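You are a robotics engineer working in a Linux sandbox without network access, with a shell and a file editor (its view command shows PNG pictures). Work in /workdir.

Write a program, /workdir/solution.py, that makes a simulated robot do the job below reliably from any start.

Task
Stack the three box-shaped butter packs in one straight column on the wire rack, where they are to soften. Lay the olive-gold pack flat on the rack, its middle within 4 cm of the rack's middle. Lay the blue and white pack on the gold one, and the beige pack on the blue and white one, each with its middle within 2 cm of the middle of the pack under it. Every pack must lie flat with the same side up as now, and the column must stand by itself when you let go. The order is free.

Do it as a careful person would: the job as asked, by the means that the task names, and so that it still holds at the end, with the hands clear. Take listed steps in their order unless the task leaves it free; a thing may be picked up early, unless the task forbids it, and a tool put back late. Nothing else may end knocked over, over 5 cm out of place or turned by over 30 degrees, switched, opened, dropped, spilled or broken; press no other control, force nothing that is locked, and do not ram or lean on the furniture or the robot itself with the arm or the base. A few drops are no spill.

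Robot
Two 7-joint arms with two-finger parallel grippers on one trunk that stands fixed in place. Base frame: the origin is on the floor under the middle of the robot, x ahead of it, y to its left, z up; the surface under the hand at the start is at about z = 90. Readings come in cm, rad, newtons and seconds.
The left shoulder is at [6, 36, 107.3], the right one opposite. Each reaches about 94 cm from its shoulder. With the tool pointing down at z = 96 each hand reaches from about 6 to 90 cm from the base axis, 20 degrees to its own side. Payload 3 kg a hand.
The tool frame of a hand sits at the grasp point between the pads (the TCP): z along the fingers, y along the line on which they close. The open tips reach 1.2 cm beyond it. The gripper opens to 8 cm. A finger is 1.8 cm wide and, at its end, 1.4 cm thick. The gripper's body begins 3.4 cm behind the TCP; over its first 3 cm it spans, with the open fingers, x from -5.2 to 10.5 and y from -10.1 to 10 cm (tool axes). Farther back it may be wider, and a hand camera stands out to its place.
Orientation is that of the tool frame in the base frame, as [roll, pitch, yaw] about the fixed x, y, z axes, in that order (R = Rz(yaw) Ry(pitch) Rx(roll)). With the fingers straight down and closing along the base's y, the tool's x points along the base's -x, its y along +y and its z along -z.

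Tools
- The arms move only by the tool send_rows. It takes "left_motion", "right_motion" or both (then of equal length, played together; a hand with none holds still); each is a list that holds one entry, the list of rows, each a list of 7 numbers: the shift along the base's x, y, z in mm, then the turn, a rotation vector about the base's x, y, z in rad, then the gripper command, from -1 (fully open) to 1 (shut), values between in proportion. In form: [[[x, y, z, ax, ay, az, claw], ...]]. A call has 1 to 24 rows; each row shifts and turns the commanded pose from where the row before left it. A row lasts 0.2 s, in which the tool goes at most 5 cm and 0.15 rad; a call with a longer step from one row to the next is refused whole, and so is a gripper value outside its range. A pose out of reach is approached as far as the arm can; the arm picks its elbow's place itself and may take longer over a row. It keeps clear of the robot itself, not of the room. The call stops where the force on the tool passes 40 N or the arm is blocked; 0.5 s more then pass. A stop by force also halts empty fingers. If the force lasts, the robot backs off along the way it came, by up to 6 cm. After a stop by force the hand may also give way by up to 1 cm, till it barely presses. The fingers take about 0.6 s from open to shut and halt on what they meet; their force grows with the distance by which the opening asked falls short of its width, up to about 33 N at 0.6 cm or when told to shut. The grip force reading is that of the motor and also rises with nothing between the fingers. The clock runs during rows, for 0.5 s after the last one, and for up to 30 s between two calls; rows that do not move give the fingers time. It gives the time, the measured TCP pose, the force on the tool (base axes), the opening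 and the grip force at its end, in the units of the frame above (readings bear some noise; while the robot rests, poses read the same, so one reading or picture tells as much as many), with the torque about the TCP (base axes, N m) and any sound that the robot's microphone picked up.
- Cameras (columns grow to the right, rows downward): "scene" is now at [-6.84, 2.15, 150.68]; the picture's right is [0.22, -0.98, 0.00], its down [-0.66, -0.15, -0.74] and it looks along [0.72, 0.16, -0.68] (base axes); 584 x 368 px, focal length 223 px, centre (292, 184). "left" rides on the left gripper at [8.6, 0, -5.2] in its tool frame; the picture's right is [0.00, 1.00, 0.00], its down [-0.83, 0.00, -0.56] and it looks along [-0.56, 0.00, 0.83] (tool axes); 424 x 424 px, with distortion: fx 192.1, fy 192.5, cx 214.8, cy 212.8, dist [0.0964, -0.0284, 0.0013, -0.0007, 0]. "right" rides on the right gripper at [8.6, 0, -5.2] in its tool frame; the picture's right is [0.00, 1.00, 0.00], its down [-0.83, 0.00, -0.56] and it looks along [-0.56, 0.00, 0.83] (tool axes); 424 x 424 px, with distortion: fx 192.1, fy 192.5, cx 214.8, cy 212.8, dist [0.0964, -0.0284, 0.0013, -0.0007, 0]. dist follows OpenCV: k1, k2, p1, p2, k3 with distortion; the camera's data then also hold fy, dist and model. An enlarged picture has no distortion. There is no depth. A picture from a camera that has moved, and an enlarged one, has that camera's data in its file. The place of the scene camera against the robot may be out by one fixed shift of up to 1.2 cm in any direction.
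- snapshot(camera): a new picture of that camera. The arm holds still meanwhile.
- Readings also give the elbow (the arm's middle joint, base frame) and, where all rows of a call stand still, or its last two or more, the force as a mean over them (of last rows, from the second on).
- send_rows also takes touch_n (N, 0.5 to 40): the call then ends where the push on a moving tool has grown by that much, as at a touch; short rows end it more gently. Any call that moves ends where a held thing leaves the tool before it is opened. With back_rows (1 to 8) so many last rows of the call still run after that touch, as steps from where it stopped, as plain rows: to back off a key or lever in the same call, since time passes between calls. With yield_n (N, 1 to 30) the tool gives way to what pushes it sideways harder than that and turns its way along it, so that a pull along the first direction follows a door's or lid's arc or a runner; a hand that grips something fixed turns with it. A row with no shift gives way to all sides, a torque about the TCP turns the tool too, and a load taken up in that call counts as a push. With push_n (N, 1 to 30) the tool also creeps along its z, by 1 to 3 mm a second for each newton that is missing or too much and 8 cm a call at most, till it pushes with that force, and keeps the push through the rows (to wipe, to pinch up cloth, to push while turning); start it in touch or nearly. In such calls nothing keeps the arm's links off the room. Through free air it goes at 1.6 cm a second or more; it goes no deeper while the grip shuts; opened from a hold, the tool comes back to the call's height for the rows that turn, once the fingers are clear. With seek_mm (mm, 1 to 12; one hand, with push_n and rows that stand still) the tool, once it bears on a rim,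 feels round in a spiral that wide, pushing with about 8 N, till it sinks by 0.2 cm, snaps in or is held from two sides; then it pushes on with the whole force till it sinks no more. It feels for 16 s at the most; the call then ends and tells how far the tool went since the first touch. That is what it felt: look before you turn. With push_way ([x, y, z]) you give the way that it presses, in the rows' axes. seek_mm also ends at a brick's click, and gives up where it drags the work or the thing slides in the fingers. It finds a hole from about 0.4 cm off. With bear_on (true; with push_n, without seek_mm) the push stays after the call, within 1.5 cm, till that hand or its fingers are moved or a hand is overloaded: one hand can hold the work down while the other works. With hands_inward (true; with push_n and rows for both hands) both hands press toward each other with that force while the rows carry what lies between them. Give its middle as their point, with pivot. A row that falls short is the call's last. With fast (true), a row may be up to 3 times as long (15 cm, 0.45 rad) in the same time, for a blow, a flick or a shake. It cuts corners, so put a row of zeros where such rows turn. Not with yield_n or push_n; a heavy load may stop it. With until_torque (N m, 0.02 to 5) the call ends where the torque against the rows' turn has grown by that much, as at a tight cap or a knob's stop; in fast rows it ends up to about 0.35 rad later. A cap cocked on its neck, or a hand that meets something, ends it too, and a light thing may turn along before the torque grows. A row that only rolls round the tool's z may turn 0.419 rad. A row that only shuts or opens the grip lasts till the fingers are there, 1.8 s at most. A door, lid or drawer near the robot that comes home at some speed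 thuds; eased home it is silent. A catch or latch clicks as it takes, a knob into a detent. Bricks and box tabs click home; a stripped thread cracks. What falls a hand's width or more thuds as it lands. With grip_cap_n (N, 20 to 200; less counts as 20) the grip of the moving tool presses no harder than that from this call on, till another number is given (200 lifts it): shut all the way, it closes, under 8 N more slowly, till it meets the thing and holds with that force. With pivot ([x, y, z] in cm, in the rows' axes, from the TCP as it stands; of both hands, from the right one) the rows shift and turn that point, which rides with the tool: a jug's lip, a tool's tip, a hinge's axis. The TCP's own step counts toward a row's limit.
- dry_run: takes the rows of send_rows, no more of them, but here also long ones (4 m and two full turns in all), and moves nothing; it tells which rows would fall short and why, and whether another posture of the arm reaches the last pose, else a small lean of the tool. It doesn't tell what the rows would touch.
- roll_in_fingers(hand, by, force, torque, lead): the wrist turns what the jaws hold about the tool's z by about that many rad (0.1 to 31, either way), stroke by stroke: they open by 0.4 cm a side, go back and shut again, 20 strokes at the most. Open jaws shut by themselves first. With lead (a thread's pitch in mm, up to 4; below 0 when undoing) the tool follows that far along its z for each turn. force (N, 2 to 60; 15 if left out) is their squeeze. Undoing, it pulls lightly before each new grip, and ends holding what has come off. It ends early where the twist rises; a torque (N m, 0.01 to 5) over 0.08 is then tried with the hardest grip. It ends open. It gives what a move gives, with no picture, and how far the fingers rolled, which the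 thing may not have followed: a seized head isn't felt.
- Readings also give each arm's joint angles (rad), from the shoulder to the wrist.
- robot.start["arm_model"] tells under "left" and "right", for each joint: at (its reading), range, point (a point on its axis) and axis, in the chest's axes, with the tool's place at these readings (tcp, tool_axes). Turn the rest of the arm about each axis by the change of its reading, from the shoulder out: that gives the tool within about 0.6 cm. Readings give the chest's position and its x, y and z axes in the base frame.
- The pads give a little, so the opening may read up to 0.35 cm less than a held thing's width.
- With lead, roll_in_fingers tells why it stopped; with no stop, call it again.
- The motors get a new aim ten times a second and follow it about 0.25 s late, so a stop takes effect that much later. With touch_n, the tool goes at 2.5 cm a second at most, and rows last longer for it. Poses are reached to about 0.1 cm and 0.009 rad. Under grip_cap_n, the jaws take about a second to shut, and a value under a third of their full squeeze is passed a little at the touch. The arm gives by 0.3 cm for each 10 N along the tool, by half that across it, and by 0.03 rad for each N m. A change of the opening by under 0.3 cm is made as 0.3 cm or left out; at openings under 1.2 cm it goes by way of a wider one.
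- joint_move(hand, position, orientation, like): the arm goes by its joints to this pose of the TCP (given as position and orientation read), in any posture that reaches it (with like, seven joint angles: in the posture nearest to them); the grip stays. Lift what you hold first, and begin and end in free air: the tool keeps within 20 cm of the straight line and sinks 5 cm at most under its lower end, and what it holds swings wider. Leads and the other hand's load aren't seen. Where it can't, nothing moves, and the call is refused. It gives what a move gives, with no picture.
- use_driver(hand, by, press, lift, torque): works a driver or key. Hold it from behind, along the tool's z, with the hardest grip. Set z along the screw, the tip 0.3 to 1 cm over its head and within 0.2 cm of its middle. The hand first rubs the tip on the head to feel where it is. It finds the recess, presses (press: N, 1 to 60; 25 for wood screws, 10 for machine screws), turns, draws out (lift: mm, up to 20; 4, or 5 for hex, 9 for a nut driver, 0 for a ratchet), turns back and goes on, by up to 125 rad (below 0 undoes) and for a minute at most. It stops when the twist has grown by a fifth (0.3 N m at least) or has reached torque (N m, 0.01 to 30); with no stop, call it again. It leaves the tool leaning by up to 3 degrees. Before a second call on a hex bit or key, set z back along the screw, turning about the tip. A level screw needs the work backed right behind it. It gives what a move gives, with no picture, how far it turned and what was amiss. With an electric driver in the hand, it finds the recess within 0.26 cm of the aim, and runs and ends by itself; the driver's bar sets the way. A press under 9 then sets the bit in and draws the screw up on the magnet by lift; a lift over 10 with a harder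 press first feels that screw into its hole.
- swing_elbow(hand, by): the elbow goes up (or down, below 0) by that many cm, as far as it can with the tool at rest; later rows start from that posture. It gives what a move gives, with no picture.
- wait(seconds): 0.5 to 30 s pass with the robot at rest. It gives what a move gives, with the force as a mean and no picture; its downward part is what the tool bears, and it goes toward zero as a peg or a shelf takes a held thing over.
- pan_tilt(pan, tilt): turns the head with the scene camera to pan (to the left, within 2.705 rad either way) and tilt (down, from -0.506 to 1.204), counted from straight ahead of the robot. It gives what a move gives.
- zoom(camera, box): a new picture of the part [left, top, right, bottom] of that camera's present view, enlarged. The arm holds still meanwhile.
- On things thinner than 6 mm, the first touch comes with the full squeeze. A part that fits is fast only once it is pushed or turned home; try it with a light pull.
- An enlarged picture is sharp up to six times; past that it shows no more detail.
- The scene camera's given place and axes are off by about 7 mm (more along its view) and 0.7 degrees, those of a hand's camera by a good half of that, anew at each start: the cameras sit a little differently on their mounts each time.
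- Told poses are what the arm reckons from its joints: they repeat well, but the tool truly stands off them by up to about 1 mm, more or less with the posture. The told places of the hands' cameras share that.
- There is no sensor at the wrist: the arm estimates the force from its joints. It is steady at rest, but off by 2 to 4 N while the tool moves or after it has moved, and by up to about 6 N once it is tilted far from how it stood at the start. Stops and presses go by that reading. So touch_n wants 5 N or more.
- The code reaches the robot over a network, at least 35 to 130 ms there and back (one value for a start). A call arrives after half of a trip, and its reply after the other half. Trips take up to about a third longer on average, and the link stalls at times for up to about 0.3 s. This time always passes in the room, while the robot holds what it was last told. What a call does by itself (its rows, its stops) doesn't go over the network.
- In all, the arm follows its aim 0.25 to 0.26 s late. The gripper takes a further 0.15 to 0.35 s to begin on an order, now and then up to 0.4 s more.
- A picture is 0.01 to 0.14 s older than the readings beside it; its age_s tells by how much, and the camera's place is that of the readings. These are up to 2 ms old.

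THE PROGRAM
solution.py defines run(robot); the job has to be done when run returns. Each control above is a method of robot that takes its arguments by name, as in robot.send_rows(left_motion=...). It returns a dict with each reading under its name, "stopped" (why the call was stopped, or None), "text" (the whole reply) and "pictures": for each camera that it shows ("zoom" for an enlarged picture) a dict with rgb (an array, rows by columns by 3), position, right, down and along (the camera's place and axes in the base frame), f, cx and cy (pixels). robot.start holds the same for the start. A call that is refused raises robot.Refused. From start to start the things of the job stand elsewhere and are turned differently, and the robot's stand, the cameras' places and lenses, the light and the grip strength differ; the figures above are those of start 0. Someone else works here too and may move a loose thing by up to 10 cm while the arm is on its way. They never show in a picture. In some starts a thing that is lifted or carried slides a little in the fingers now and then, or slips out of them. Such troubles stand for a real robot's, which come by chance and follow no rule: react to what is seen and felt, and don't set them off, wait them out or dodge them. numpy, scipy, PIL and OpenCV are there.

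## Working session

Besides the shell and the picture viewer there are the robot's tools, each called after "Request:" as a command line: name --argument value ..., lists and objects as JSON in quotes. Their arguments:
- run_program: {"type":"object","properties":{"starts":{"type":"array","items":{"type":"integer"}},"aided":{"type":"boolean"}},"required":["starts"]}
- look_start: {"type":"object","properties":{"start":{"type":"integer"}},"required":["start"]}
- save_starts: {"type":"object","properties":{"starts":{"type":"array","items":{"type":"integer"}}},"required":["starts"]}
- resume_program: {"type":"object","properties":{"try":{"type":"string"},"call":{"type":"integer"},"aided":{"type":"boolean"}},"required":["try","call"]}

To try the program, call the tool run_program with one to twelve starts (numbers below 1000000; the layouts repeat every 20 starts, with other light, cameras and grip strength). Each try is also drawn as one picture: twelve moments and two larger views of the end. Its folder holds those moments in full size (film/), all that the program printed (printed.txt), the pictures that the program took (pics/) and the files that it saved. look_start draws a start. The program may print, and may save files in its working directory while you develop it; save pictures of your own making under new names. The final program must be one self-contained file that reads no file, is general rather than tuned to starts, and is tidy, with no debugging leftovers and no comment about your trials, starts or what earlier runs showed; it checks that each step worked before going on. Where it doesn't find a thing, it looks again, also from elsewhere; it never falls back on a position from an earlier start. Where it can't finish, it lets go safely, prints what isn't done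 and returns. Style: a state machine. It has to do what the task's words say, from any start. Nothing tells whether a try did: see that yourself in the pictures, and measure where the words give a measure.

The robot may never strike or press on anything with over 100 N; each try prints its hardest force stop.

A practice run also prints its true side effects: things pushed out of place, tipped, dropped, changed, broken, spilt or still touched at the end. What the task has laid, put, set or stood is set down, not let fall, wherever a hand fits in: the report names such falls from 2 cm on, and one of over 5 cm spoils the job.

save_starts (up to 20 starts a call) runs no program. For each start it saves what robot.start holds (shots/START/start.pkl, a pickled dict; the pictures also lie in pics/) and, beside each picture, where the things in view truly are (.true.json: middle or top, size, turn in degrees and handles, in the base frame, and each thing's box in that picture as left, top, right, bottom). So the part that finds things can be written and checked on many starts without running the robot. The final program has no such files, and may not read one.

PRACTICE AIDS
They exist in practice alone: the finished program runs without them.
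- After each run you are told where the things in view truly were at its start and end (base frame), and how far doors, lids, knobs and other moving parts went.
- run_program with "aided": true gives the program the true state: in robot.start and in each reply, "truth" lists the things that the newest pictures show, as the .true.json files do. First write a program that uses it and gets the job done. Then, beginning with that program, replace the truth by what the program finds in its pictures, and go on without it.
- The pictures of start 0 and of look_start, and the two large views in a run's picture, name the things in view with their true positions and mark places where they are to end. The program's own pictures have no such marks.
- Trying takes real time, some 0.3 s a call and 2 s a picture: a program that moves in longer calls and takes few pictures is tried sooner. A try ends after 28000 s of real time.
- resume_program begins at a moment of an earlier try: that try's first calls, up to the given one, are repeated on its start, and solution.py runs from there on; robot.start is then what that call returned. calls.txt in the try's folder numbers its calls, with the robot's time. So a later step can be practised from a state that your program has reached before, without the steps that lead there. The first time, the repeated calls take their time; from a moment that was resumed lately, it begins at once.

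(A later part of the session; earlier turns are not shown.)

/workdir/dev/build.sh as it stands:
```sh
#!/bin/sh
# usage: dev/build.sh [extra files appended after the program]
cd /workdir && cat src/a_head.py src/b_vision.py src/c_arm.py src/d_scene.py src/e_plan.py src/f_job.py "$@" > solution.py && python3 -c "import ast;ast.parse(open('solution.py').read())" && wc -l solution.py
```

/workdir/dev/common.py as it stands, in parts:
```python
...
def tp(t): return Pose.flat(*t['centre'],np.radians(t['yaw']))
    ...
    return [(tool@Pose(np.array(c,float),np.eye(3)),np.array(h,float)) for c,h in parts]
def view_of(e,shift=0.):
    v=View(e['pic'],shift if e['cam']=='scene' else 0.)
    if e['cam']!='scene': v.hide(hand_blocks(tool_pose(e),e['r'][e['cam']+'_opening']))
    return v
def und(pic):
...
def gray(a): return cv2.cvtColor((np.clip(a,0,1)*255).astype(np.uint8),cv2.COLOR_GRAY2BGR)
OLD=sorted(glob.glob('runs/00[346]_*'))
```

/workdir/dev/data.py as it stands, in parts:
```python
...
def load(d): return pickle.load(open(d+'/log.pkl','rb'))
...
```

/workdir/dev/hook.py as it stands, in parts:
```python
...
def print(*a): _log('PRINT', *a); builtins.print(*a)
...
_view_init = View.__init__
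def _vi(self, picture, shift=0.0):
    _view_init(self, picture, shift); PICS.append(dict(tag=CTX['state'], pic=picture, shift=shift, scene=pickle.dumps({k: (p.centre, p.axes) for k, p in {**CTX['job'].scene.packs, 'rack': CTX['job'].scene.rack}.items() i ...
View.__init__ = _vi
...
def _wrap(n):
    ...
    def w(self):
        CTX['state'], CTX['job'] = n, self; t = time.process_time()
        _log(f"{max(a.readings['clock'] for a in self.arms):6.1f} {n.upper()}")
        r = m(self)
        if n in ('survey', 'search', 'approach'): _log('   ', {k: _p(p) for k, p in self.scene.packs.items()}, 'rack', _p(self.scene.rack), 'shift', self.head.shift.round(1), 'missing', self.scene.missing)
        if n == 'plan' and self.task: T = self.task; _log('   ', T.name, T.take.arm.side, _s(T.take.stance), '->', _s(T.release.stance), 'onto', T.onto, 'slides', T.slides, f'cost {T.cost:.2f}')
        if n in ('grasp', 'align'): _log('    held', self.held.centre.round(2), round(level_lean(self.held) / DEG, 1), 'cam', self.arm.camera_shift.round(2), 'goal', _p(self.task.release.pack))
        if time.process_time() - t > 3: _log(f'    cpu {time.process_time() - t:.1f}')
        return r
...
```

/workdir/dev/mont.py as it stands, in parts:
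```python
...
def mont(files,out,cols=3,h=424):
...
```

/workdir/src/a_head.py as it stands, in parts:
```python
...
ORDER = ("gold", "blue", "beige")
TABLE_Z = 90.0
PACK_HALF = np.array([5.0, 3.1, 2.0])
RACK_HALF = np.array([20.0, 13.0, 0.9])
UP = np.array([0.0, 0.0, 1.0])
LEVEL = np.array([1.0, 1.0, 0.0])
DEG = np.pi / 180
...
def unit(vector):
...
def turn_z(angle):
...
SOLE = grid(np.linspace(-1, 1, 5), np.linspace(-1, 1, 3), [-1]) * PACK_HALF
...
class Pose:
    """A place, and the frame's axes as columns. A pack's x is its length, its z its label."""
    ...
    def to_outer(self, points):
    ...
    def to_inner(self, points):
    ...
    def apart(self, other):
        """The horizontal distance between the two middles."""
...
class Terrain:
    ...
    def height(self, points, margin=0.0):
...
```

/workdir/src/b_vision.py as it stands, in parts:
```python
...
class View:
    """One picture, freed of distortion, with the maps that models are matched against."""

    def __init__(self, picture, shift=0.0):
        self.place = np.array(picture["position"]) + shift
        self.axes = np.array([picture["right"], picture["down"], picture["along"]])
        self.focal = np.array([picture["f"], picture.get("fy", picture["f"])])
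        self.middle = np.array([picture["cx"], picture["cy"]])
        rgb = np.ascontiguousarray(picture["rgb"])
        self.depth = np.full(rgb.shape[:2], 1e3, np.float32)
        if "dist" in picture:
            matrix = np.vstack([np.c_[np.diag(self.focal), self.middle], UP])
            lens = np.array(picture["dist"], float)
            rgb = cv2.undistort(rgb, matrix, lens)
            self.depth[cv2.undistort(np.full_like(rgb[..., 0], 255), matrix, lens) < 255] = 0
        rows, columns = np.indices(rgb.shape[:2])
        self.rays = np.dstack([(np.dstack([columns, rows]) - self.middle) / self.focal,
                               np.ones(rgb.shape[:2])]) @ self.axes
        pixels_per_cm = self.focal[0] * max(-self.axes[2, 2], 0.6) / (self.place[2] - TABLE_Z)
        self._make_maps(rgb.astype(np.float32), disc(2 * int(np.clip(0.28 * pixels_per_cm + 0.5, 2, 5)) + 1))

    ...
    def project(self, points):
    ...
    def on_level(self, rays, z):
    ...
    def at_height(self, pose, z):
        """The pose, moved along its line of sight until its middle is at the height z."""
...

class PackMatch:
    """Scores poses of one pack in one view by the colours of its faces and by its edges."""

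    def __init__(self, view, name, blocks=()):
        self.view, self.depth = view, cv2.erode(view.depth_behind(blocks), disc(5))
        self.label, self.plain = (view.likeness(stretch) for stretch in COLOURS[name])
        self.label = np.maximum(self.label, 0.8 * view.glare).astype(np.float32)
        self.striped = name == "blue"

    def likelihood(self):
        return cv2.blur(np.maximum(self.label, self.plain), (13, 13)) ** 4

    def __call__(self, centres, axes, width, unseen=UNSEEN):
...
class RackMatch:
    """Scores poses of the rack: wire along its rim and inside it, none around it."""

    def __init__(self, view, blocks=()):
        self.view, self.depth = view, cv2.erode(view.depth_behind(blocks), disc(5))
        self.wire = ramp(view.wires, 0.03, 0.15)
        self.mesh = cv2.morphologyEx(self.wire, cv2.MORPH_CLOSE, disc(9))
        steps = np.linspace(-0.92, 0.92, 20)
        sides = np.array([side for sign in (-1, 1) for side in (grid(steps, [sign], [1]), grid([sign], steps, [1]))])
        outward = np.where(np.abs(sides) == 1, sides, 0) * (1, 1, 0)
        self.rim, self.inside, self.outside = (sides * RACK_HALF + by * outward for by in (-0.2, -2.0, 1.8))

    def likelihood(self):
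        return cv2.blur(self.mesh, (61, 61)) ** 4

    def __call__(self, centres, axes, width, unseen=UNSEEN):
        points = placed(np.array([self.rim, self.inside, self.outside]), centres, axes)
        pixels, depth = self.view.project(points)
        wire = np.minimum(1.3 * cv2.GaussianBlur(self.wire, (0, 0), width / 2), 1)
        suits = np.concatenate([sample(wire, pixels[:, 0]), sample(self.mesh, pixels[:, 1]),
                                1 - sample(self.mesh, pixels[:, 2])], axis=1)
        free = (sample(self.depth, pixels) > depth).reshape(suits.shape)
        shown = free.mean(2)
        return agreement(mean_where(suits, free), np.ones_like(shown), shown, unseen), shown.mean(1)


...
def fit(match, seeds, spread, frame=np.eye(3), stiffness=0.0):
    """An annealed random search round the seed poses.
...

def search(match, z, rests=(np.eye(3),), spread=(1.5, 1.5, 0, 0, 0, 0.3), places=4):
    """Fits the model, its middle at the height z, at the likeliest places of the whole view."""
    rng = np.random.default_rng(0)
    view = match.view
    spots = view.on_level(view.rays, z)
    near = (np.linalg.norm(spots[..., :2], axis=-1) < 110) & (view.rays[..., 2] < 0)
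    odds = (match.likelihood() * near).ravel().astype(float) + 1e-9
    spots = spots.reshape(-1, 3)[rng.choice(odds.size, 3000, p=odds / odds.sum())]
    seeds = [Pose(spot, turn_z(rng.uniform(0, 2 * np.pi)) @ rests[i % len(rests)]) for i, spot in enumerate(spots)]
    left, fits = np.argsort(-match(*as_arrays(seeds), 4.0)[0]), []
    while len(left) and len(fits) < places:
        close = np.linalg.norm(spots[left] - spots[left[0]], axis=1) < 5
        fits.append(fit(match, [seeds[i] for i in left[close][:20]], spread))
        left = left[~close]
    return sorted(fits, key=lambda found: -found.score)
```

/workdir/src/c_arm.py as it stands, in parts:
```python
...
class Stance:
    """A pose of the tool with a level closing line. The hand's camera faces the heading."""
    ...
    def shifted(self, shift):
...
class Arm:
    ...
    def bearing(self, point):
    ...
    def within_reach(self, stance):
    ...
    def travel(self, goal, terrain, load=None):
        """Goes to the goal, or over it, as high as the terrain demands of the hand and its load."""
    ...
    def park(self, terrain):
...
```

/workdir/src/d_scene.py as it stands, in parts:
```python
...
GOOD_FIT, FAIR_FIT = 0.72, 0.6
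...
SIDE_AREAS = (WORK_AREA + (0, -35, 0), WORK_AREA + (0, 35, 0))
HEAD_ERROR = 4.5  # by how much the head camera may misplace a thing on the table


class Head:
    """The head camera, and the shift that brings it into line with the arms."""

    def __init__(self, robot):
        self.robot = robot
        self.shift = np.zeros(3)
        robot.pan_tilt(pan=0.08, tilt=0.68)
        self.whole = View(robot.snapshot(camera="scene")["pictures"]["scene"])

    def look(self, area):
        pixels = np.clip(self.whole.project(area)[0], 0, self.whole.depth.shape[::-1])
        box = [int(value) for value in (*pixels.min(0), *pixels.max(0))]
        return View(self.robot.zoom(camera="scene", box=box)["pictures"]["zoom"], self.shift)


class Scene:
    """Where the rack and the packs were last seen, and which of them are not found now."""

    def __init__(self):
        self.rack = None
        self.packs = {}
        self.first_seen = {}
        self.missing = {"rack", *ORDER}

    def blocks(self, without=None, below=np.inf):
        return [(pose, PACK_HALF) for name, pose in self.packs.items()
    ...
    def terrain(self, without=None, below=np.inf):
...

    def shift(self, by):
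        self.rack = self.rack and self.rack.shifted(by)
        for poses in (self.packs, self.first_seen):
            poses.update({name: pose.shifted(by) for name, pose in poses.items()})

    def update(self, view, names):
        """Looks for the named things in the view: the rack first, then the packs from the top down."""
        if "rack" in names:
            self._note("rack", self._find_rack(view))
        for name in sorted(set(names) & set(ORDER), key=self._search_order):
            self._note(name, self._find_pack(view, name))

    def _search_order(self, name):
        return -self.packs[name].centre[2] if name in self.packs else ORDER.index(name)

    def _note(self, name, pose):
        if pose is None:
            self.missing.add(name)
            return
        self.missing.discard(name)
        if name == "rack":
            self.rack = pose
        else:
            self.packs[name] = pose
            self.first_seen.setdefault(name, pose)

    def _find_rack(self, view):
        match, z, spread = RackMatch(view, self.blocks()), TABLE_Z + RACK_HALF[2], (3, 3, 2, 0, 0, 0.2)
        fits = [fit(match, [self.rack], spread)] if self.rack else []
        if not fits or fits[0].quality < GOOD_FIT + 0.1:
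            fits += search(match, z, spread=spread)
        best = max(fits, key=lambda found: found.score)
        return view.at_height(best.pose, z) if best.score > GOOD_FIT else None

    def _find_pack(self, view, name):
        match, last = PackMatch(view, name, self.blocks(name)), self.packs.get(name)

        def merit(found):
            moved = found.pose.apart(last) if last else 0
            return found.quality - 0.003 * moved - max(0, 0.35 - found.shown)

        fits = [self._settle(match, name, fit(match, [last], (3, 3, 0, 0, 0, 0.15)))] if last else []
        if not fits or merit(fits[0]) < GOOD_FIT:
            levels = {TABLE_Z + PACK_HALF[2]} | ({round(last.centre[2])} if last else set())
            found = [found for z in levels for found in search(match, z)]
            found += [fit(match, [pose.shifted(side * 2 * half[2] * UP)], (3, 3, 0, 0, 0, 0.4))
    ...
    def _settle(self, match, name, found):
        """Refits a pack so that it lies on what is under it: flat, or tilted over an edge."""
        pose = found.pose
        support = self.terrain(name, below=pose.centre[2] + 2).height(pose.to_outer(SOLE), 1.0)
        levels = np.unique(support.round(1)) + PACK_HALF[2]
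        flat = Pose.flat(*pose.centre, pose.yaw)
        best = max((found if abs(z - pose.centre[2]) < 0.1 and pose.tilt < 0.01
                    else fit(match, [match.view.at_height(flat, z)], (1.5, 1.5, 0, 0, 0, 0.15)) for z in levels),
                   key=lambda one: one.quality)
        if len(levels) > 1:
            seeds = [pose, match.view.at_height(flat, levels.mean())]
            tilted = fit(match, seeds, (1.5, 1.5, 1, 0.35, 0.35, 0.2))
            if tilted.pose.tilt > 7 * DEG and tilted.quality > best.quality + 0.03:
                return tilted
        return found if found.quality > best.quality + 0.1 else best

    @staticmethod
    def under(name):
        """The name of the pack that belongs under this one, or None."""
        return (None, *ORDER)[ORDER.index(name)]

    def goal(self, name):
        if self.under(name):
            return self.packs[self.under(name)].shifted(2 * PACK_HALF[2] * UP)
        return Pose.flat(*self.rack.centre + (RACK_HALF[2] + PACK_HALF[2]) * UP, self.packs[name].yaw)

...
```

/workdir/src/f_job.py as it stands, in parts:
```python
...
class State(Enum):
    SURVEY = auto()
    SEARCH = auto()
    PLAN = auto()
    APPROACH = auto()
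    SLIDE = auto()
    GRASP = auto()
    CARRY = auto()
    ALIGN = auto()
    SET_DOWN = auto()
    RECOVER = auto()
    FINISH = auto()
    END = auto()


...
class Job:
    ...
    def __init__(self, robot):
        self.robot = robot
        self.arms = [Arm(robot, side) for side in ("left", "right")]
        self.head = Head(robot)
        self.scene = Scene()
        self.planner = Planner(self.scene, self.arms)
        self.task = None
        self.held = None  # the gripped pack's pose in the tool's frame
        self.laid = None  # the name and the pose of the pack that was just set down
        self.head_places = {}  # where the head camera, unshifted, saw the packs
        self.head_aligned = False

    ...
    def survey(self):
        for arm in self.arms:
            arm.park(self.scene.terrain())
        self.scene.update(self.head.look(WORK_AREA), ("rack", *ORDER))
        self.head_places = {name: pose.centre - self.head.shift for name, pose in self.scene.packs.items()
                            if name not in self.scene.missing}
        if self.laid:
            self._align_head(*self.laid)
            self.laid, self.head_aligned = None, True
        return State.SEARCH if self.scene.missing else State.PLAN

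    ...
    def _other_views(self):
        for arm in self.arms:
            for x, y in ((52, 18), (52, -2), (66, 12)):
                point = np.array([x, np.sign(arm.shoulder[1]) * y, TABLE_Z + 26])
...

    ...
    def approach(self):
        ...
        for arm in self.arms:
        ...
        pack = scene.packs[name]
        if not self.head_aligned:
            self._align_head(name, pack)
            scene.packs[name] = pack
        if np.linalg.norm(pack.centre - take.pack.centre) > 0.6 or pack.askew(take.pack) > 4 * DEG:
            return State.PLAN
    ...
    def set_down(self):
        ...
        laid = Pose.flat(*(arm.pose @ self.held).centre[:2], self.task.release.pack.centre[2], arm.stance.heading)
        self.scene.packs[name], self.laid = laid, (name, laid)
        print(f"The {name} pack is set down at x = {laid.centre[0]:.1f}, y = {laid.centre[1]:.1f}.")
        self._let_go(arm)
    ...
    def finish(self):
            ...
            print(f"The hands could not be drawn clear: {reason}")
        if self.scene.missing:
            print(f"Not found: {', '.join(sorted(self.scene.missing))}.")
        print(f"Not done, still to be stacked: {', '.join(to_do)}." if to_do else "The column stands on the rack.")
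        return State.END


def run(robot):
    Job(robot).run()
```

View /workdir/dev/a.png

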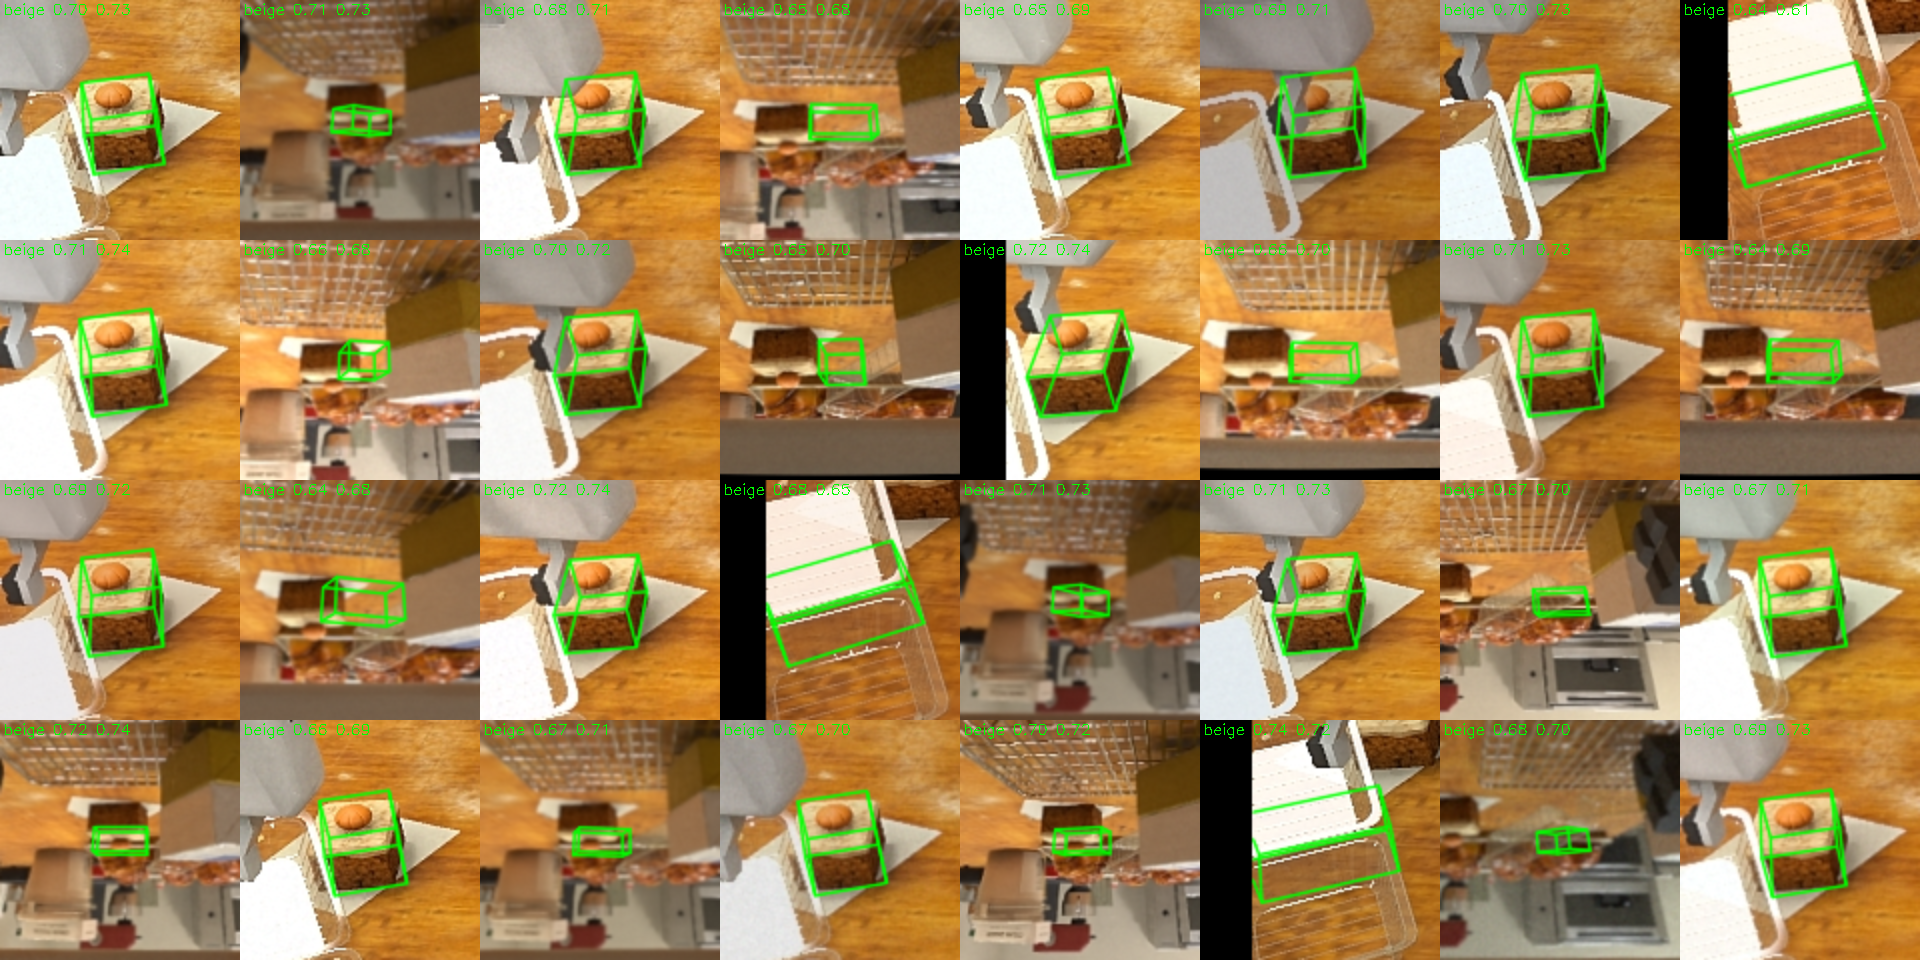

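```bash
cd /workdir && python3 - <<'E'
s=open('src/b_vision.py').read()
s=s.replace('''    near = (np.linalg.norm(spots[..., :2], axis=-1) < 110) & (view.rays[..., 2] < 0)
''','''    steep = view.rays[..., 2] < -0.4 * np.linalg.norm(view.rays, axis=-1)
    near = steep & (np.linalg.norm(spots[..., :2], axis=-1) < 110) & (view.depth > 100)
''')
open('src/b_vision.py','w').write(s)
s=open('src/d_scene.py').read()
a=s.index('    def update('); b=s.index('    @staticmethod\n    def under')
s=s[:a]+'''    def update(self, view, names):
        """Looks for the named things: first where they were, from the top down, then everywhere."""
        if "rack" in names:
            self._note("rack", self._find_rack(view))
        packs = [name for name in ORDER if name in names]
        packs.sort(key=lambda name: -self.packs[name].centre[2] if name in self.packs else 0)
        for name in packs:
            self._note(name, self._find_pack(view, name, everywhere=False))
        for name in packs:
            if name in self.missing:
                self._note(name, self._find_pack(view, name, everywhere=True))

    def _note(self, name, pose):
        if pose is None:
            self.missing.add(name)
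            return
        self.missing.discard(name)
        if name == "rack":
            self.rack = pose
        else:
            self.packs[name] = pose
            self.first_seen.setdefault(name, pose)

    def _find_rack(self, view):
        match, z, spread = RackMatch(view, self.blocks()), TABLE_Z + RACK_HALF[2], (3, 3, 2, 0, 0, 0.2)
        fits = [fit(match, [self.rack], spread)] if self.rack else []
        if not fits or fits[0].quality < GOOD_FIT:
            fits += search(match, z, spread=spread)
        best = max(fits, key=lambda found: found.score)
        return view.at_height(best.pose, z) if best.score > (GOOD_FIT + FAIR_FIT) / 2 else None

    def _find_pack(self, view, name, everywhere):
        others, last = self.blocks(name), self.packs.get(name)
        match = PackMatch(view, name, others)

        def merit(found):
            moved = found.pose.apart(last) if last else 16
            clash = any((np.abs(pose.to_inner(found.pose.centre)) < half + 1).all() for pose, half in others)
            return found.quality - 0.006 * moved - 2 * max(0, 0.33 - found.shown) - clash

        fits = [fit(match, [last], (3, 3, 0, 0, 0, 0.15))] if last else []
        if everywhere:
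            levels = {TABLE_Z + PACK_HALF[2]} | ({round(last.centre[2])} if last else set())
            fits += [found for z in levels for found in search(match, z)]
            stacked = [pose.shifted(side * 2 * half[2] * UP) for pose, half in others for side in (-1, 1)]
            fits += [fit(match, [seed], (3, 3, 0, 0, 0, 0.4)) for seed in stacked if seed.centre[2] > TABLE_Z + 1]
        fits = [self._settle(match, name, found) for found in sorted(fits, key=merit)[-3:]]
        best = max(fits, key=merit, default=None)
        return best.pose if best and merit(best) > (FAIR_FIT if everywhere else GOOD_FIT) else None

    def _settle(self, match, name, found):
        """Refits a pack so that it lies on what is under it: flat, or tilted over an edge."""
        pose = found.pose
        support = self.terrain(name, below=pose.centre[2] + 2).height(pose.to_outer(SOLE), 1.0)
        levels = np.unique(support.round(1)) + PACK_HALF[2]
        flat = Pose.flat(*pose.centre, pose.yaw)
        best = max((found if abs(z - pose.centre[2]) < 0.1 and pose.tilt < 0.01
                    else fit(match, [match.view.at_height(flat, z)], (1.5, 1.5, 0, 0, 0, 0.15)) for z in levels),
                   key=lambda one: one.score)
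        if len(levels) > 1:
            seeds = [pose, match.view.at_height(flat, levels.mean())]
            tilted = fit(match, seeds, (1.5, 1.5, 1, 0.35, 0.35, 0.2))
            if tilted.pose.tilt > 7 * DEG and tilted.score > best.score + 0.03:
                best = tilted
        return found if found.score > best.score + 0.05 else best

'''+s[b:]
open('src/d_scene.py','w').write(s)
E
cat > dev/t_find.py <<'E'
from common import *
def one(d):
  R=[]; rng=np.random.default_rng(0); sc=Scene(); shift=np.zeros(3); prev=None
  def check(s,T,names,what,lim):
    for k in names:
        P=s.rack if k=='rack' else s.packs.get(k)
        err=99 if k in s.missing else np.linalg.norm(P.centre-T[k].centre)
        R.append((d[5:],i,what,k,err,lim,None if P is None else ((P.centre-T[k].centre).round(1),round(P.tilt/DEG))))
  def prior(T):
    s=Scene(); s.rack=T['rack']; s.packs={k:T[k] for k in ORDER}; s.missing=set(); return s
  for i,e in enumerate(load(d)):
    T={k:tp(e['packs'][k]) for k in ORDER}; T['rack']=tp(e['rack']); tag=e['tag'].split()
    a=rng.uniform(0,6.3); off=np.array([np.cos(a),np.sin(a),0])*rng.uniform(5,10)
    if i==0:
        sc.update(view_of(e),('rack',*ORDER)); check(sc,T,T,'first',4.2); shift=(T['gold'].centre-sc.packs['gold'].centre)*LEVEL
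    elif tag[0]=='survey':
        v=view_of(e,shift); s=prior(T); s.update(v,('rack',*ORDER)); check(s,T,T,'track',2)
        if rng.random()<.6: s=prior(T); s.shift(off); s.update(v,('rack',*ORDER)); check(s,T,T,'all moved',2)
    elif tag[0]=='hover':
        v=view_of(e); k=tag[1]; s=prior(T); s.packs[k]=T[k].shifted(off*.3); s.update(v,[k]); check(s,T,[k],'hover',1.2)
        if rng.random()<.4: s=prior(T); s.packs[k]=T[k].shifted(off); s.update(v,[k]); check(s,T,[k],'hover moved',1.2)
  return R
if __name__=='__main__':
    R=sum(mp.Pool(2).map(one,OLD),[])
    for w in sorted({r[2] for r in R}): print(w,sum(r[2]==w for r in R),'bad',sum(r[2]==w and r[4]>r[5] for r in R))
    for r in R:
        if r[4]>r[5]: print(*r[:4],round(r[4],1),r[6])
E
time OMP_NUM_THREADS=1 python3 dev/t_find.py
```

```text
all moved 244 bad 35
first 88 bad 5
hover 94 bad 3
hover moved 27 bad 1
track 376 bad 28
004_start2 46 hover beige 2.0 (array([-1.8,  0.7,  0. ]), 0)
004_start2 75 all moved gold 99 (array([ 8.8, -1.2,  0. ]), 0)
004_start2 75 all moved blue 6.0 (array([ 4.3,  0.9, -4. ]), 0)
004_start3 9 all moved gold 3.1 (array([-2.1,  0.2,  2.2]), 0)
004_start5 16 hover blue 1.5 (array([-0.2,  1.5,  0. ]), 0)
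004_start6 14 track beige 2.3 (array([ 2.3, -0.3,  0. ]), 0)
004_start6 14 all moved beige 2.3 (array([ 2.3, -0.3,  0. ]), 0)
004_start6 21 track beige 2.3 (array([ 2.3, -0.3,  0. ]), 0)
004_start6 35 track gold 2.0 (array([ 2. , -0.1,  0. ]), 0)
004_start6 35 track beige 2.4 (array([ 2.3, -0.3,  0. ]), 0)
004_start6 42 track gold 2.1 (array([ 2.1, -0. ,  0. ]), 0)
004_start6 42 track beige 2.3 (array([ 2.3, -0.2,  0. ]), 0)
004_start6 49 track gold 2.1 (array([ 2. , -0.1,  0. ]), 0)
004_start6 49 track beige 2.4 (array([ 2.3, -0.3,  0. ]), 0)
004_start6 63 track blue 8.0 (array([ 6.9,  0.9, -4. ]), 0)
004_start6 63 all moved gold 99 (array([-6.8, -7.1,  0. ]), 0)
004_start6 63 all moved blue 8.0 (array([ 6.9,  0.9, -4. ]), 0)
004_start9 0 first beige 56.4 (array([ 7. , 55.9,  0. ]), 0)
006_start10 22 all moved gold 99 (array([ 4.5, -7.7,  0. ]), 0)
006_start10 22 all moved blue 6.5 (array([ 5. ,  1.1, -4. ]), 0)
006_start11 0 first blue 4.8 (array([4.8, 0.5, 0. ]), 0)
006_start11 0 first beige 5.3 (array([5.3, 0.4, 0. ]), 0)
006_start11 0 first rack 5.5 (array([5.4, 1.1, 0. ]), 0)
006_start11 8 track gold 2.6 (array([2.6, 0.2, 0. ]), 0)
006_start11 8 track blue 2.5 (array([ 2.5, -0.3,  0. ]), 0)
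006_start11 8 track beige 3.1 (array([ 3.1, -0.4,  0. ]), 0)
006_start11 8 all moved gold 2.6 (array([2.6, 0.2, 0. ]), 0)
006_start11 8 all moved blue 4.8 (array([-2.6,  0.1,  4. ]), 0)
006_start11 8 all moved beige 3.1 (array([ 3.1, -0.4,  0. ]), 0)
006_start11 8 all moved rack 2.2 (array([2.2, 0.2, 0. ]), 0)
006_start11 10 hover blue 1.4 (array([ 1.4, -0.4,  0. ]), 0)
006_start11 11 track gold 2.6 (array([2.6, 0.3, 0. ]), 0)
006_start11 11 track beige 3.1 (array([ 3.1, -0.4,  0. ]), 0)
006_start11 18 track gold 2.1 (array([2.1, 0.1, 0. ]), 0)
006_start11 18 track blue 2.6 (array([2.6, 0.3, 0. ]), 0)
006_start11 18 track beige 3.1 (array([ 3.1, -0.4,  0. ]), 0)
006_start11 18 track rack 3.0 (array([3. , 0.3, 0. ]), 0)
006_start11 18 all moved gold 2.1 (array([2.1, 0.1, 0. ]), 0)
006_start11 18 all moved blue 2.6 (array([2.6, 0.3, 0. ]), 0)
006_start11 18 all moved beige 3.1 (array([ 3.1, -0.4,  0. ]), 0)
006_start11 18 all moved rack 3.1 (array([3. , 0.3, 0. ]), 0)
006_start11 25 track gold 99 (array([0., 0., 0.]), 0)
006_start11 25 track beige 2.7 (array([2.7, 0.2, 0. ]), 0)
006_start11 25 all moved gold 4.3 (array([ 3.9, -1.8,  0. ]), 0)
006_start11 25 all moved beige 2.7 (array([2.7, 0.2, 0. ]), 0)
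006_start11 25 all moved rack 3.1 (array([3.1, 0.3, 0. ]), 0)
006_start13 34 all moved gold 99 (array([ 9.7, -0.1,  0. ]), 0)
006_start13 34 all moved blue 6.3 (array([ 4.8,  0.9, -4. ]), 0)
006_start13 34 all moved rack 2.1 (array([-2.1,  0.4,  0. ]), 0)
006_start14 8 track gold 2.4 (array([2.4, 0.2, 0. ]), 0)
006_start14 8 track blue 2.1 (array([ 2.1, -0.4,  0. ]), 0)
006_start14 8 track beige 2.7 (array([ 2.6, -0.6,  0. ]), 0)
006_start14 8 all moved gold 2.4 (array([2.4, 0.2, 0. ]), 0)
006_start14 8 all moved blue 4.9 (array([-2.8,  0.1,  4. ]), 0)
006_start14 8 all moved beige 2.6 (array([ 2.6, -0.6,  0. ]), 0)
006_start14 15 track gold 2.1 (array([2.1, 0.1, 0. ]), 0)
006_start14 15 track blue 2.5 (array([2.5, 0.1, 0. ]), 0)
006_start14 15 track beige 2.7 (array([ 2.6, -0.6,  0. ]), 0)
006_start14 15 all moved gold 2.1 (array([2.1, 0.1, 0. ]), 0)
006_start14 15 all moved blue 2.5 (array([2.5, 0.1, 0. ]), 0)
006_start14 15 all moved beige 2.7 (array([ 2.6, -0.6,  0. ]), 0)
006_start14 22 track gold 99 (array([0., 0., 0.]), 0)
006_start14 22 track beige 2.6 (array([2.6, 0.1, 0. ]), 0)
006_start14 22 all moved gold 99 (array([ 4.5, -7.7,  0. ]), 0)
006_start14 22 all moved beige 2.7 (array([2.7, 0.2, 0. ]), 0)
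006_start15 20 hover moved beige 19.4 (array([-0.1, 18.4,  6. ]), 13)
006_start16 32 all moved gold 2.8 (array([-2.1,  0.1, -1.8]), 39)
006_start16 32 all moved blue 6.2 (array([ 4.7,  0.6, -4. ]), 0)
006_start18 0 first rack 4.3 (array([-4.1, -1.5,  0. ]), 0)
006_start18 32 all moved gold 99 (array([ 7.2, -2. ,  0. ]), 0)
006_start18 32 all moved blue 6.1 (array([ 4.8,  2.2, -3.1]), 38)
006_start18 32 all moved beige 12.9 (array([ 9.8,  2.7, -8. ]), 0)
real	2m26.098s
user	4m28.063s
sys	0m1.439s
```

```bash
cd /workdir && cat > dev/v5.py <<'E'
from common import *
import common
_fit=fit
def f2(match,seeds,spread,*a,**k):
    f=_fit(match,seeds,spread,*a,**k); p=f.pose; print('   ',len(seeds),p.centre.round(1),round(p.yaw/DEG),round(p.tilt/DEG),round(f.score,2),round(f.quality,2),round(f.shown,2)); return f
common.fit=f2
e=load('runs/004_start9')[0]; v=view_of(e); s=Scene(); s.update(v,('rack',*ORDER)); print(e['packs']['beige']['centre'])
m=PackMatch(v,'beige'); ims=[und(e['pic']),gray(m.label),gray(m.plain)]
e=load('runs/006_start15')[20]; v=view_of(e); m=PackMatch(v,'beige'); print(e['packs']['beige']['centre']); search(m,92); f2(m,[tp(e['packs']['beige'])],(1,1,0,0,0,.1))
ims+=[und(e['pic']),gray(m.label),gray(m.plain)]
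mont(ims,'dev/a.png',3,380)
E
python3 dev/v5.py
```

```text
    20 [62.8 15.8 90.8] -6 0 0.95 0.94 1.0
    20 [57.8 23.2 90.9] -96 0 0.64 0.64 0.99
    20 [62.8 15.8 90.8] 174 0 0.95 0.94 1.0
    20 [62.7 15.8 90.9] -6 0 0.95 0.94 1.0
    20 [ 50.9 -10.   92. ] 88 0 0.82 0.84 1.0
    20 [83.8 46.  92. ] 22 0 0.52 0.54 1.0
    20 [ 52.  -11.9  92. ] 173 0 0.54 0.58 1.0
    20 [52.1 -8.1 92. ] 178 0 0.59 0.63 1.0
    20 [ 64. -10.  92.] -92 0 0.91 0.92 1.0
    20 [103.3  -0.3  92. ] -66 0 0.53 0.54 1.0
    16 [105.9   3.6  92. ] -61 0 0.51 0.54 1.0
    20 [103.3  -0.3  92. ] -67 0 0.53 0.54 1.0
    1 [59.3 -9.3 96. ] 88 0 0.81 0.84 1.0
    1 [ 64. -10.  92.] 88 0 0.91 0.92 1.0
    20 [64.4 46.9 92. ] 118 0 0.65 0.62 0.82
    11 [93.9 56.2 92. ] 160 0 0.57 0.61 1.0
    14 [86.5 57.8 92. ] 0 0 0.59 0.64 0.87
    20 [84.  45.9 92. ] 19 0 0.71 0.73 1.0
    1 [46.8 -9.2 96. ] 87 0 0.44 0.47 1.0
    1 [59.4 -9.  96. ] -101 0 0.56 0.62 1.0
[77.0, -10.0, 92.0]
[77.0, -10.0, 92.0]
    20 [ 77.1 -10.5  92. ] 88 0 0.66 0.72 1.0
    20 [63.3  2.3 92. ] 56 0 0.51 0.55 0.8
    20 [94.9 -6.2 92. ] -59 0 0.48 0.53 0.57
    20 [56.  -3.2 92. ] 93 0 0.5 0.56 0.49
    1 [ 77.1 -10.5  92. ] -93 0 0.66 0.72 1.0
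```

View /workdir/dev/a.png

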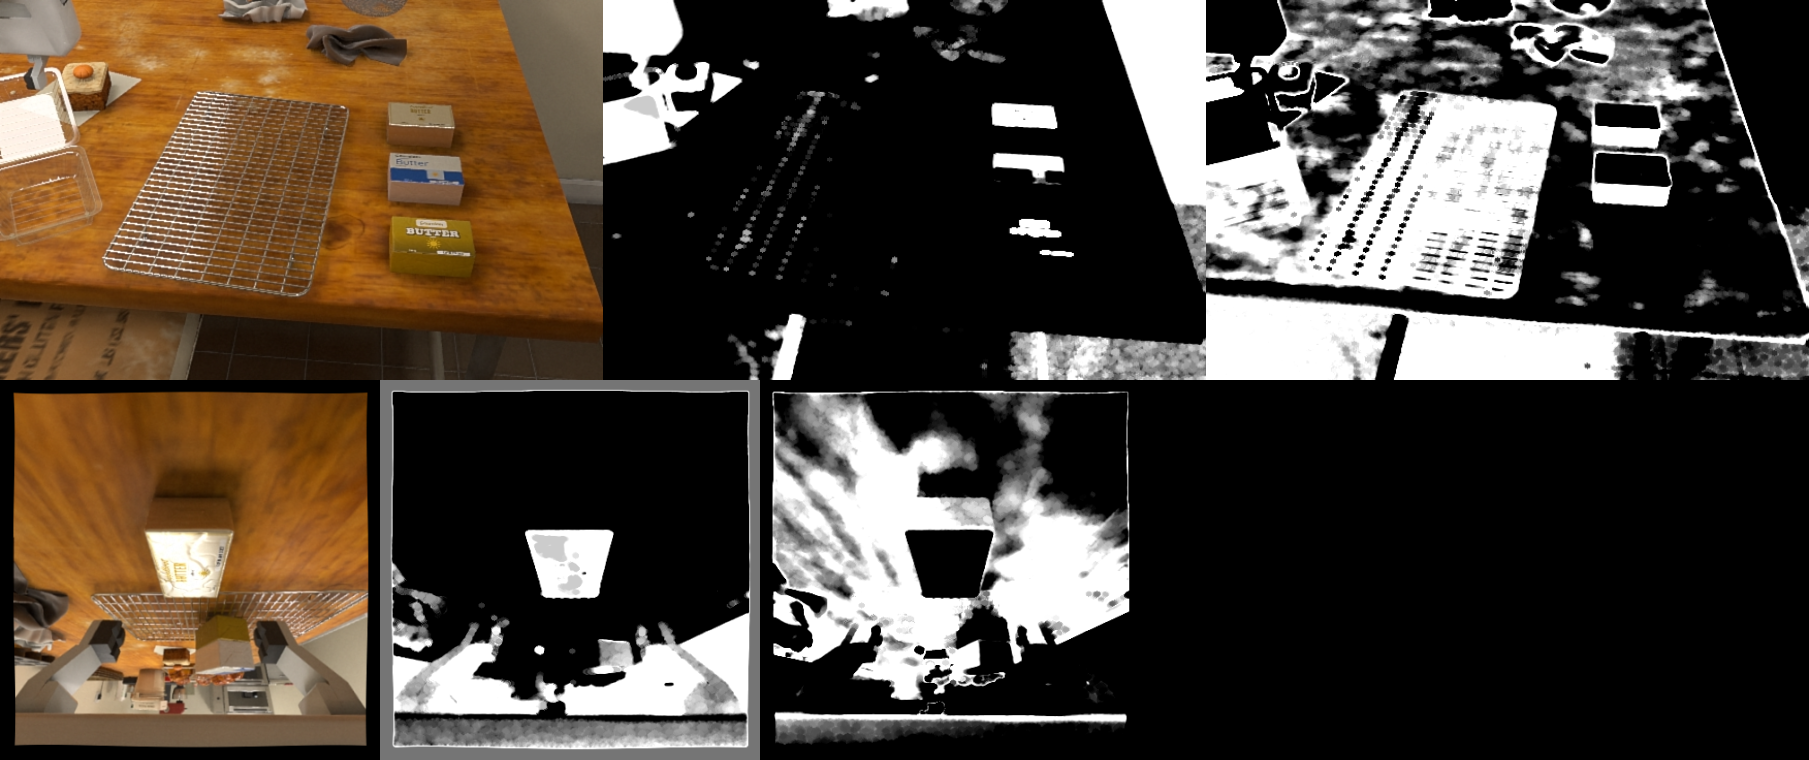

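```bash
cd /workdir && python3 - <<'E'
def sub(f,*pairs):
    s=open(f).read()
    for a,b in pairs:
        assert a in s,(f,a); s=s.replace(a,b)
    open(f,'w').write(s)
def cut(f,a,b,new=''):
    s=open(f).read(); i=s.index(a); j=s.index(b,i); open(f,'w').write(s[:i]+new+s[j:])
sub('src/b_vision.py',
('def __init__(self, picture, shift=0.0):','def __init__(self, picture, shift=0.0, turn=np.eye(3)):'),
('picture["along"]])\n','picture["along"]]) @ turn.T\n'),
('''        return cv2.blur(np.maximum(self.label, self.plain), (13, 13)) ** 4
''','''        return cv2.blur(self.label, (13, 13)) ** 4 * (1.1 - cv2.blur(self.label, (91, 91))) ** 2
'''),
('class PackMatch:\n    """Scores poses of one pack in one view by the colours of its faces and by its edges."""\n','class PackMatch:\n    """Scores poses of one pack in one view by the colours of its faces and by its edges."""\n    half = PACK_HALF\n'),
('none around it."""\n','none around it."""\n    half = RACK_HALF\n'),
('def search(match, z, rests=(np.eye(3),), spread=(1.5, 1.5, 0, 0, 0, 0.3), places=4):','def search(match, z, spread=(1.5, 1.5, 0, 0, 0, 0.3), places=4):'),
('spots = view.on_level(view.rays, z)\n','spots = view.on_level(view.rays, z + match.half[2]) - match.half[2] * UP\n'),
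('[Pose(spot, turn_z(rng.uniform(0, 2 * np.pi)) @ rests[i % len(rests)]) for i, spot in enumerate(spots)]','[Pose(spot, turn_z(rng.uniform(0, np.pi))) for spot in spots]'),
)
cut('src/d_scene.py','HEAD_ERROR','class Scene','''

class Head:
    """The head camera, and the turn that brings it into line with the arms."""

    def __init__(self, robot):
        self.robot = robot
        self.turn = np.eye(3)
        robot.pan_tilt(pan=0.08, tilt=0.68)
        self.whole = View(robot.snapshot(camera="scene")["pictures"]["scene"])

    def look(self, area):
        pixels = np.clip(self.whole.project(area)[0], 0, self.whole.depth.shape[::-1])
        box = [int(value) for value in (*pixels.min(0), *pixels.max(0))]
        return View(self.robot.zoom(camera="scene", box=box)["pictures"]["zoom"], turn=self.turn)

    def correct(self, pairs):
        """Takes pairs of where the head saw a thing and where it really is."""
        turns = [np.cross(*(unit(pose.centre - self.whole.place) for pose in pair)) for pair in pairs]
        turns = [turn for turn in turns if np.linalg.norm(turn) < 4 * DEG]
        if turns:
            self.turn = Rotation.from_rotvec(np.median(turns, axis=0)).as_matrix() @ self.turn


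''')
cut('src/d_scene.py','    def shift(self','    def update')
sub('src/d_scene.py',
('''        levels = np.unique(support.round(1)) + PACK_HALF[2]
''','''        levels = np.unique(support.round(1)) + PACK_HALF[2]
        uneven = len(levels) > 1
        if name in self.packs and self.packs[name].tilt < 0.01:
            levels = np.union1d(levels.round(1), round(self.packs[name].centre[2], 1))
'''),
('        if len(levels) > 1:\n','        if uneven:\n'),
('''                best = tilted
        return found if found.score > best.score + 0.05 else best
''','''                return tilted
        return best
'''),
('{round(last.centre[2])}','{round(last.centre[2], 1)}'))
f='src/f_job.py'
cut(f,'        self.laid = None  #','\n    def run','        self.calibrated = False\n')
cut(f,'        self.head_places = {name','    def search','''        if self.scene.missing:
            return State.SEARCH
        return State.PLAN if self.calibrated else State.CALIBRATE

    def calibrate(self):
        """Measures the packs with the nearest hand's camera, and corrects the head camera by them."""
        scene, seen = self.scene, dict(self.scene.packs)
        middle = np.median([pose.centre for pose in seen.values()], axis=0)
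        arm = min(self.arms, key=lambda arm: np.linalg.norm(arm.shoulder - middle))
        self.calibrated = True
        scene.update(arm.look_over(middle, scene.terrain()), ORDER)
        self.head.correct((seen[name], scene.packs[name]) for name in ORDER if name not in scene.missing)
        scene.first_seen.clear()
        return State.SURVEY

''')
cut(f,'        if not self.head_aligned','        if np.linalg.norm(pack.centre - take')
sub(f,('    SEARCH = auto()\n','    CALIBRATE = auto()\n    SEARCH = auto()\n'),
('        self.scene.packs[name], self.laid = laid, (name, laid)\n','        self.scene.packs[name] = laid\n'))
cut(f,'            for x, y in ((52','            arm.park(self.scene.terrain())\n        for area','''            for x, y in ((55, 20), (55, 0), (75, 12)):
                yield arm.look_over(np.array([x, np.sign(arm.shoulder[1]) * y, TABLE_Z]), self.scene.terrain())
''')
s=open('src/c_arm.py').read()+'''
    def look_over(self, point, terrain):
        """Gives the hand camera's view of the surroundings of a point, from high above."""
        above = (point - 8 * unit((point - self.shoulder) * LEVEL)) * LEVEL + (TABLE_Z + 24) * UP
        self.travel(self.within_reach(Stance(above, self.bearing(above), 0.0)), terrain)
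        return self.look()
'''
open('src/c_arm.py','w').write(s)
sub('dev/hook.py',("def _vi(self, picture, shift=0.0):\n    _view_init(self, picture, shift)","def _vi(self, picture, shift=0.0, turn=np.eye(3)):\n    _view_init(self, picture, shift, turn)"),("shift=shift,","shift=shift, turn=turn,"),("'shift', self.head.shift.round(1)","'turn', (Rotation.from_matrix(self.head.turn).as_rotvec() / DEG).round(1)"),("('survey', 'search',","('survey', 'calibrate', 'search',"))
sub('dev/common.py',("def view_of(e,shift=0.):\n    v=View(e['pic'],shift if e['cam']=='scene' else 0.)","def view_of(e,turn=np.eye(3)):\n    v=View(e['pic'],0.,turn)"))
sub('dev/t_find.py',("'first',4.2); shift=(T['gold'].centre-sc.packs['gold'].centre)*LEVEL","'first',6); h=Head.__new__(Head); h.whole=view_of(e); h.turn=np.eye(3); h.correct((sc.packs[k],T[k]) for k in ORDER); shift=h.turn"),
("s=prior(T); s.shift(off); s.update","s=prior({k:p.shifted(off) for k,p in T.items()}); s.update"),("'track',2)","'track',1.3)"))
E
time OMP_NUM_THREADS=1 python3 dev/t_find.py
```

```text
all moved 244 bad 1
first 88 bad 0
hover 94 bad 3
hover moved 27 bad 0
track 376 bad 0
004_start2 46 hover beige 2.0 (array([-1.8,  0.7,  0. ]), 0)
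004_start3 9 all moved gold 3.2 (array([-2.3,  0.3,  2.2]), 0)
004_start5 16 hover blue 1.5 (array([-0.2,  1.5,  0. ]), 0)
006_start11 10 hover blue 1.4 (array([ 1.4, -0.4,  0. ]), 0)
real	2m58.560s
user	5m13.879s
sys	0m1.810s
```

```bash
cd /workdir && dev/build.sh dev/hook.py
```

```text
1147 solution.py
```

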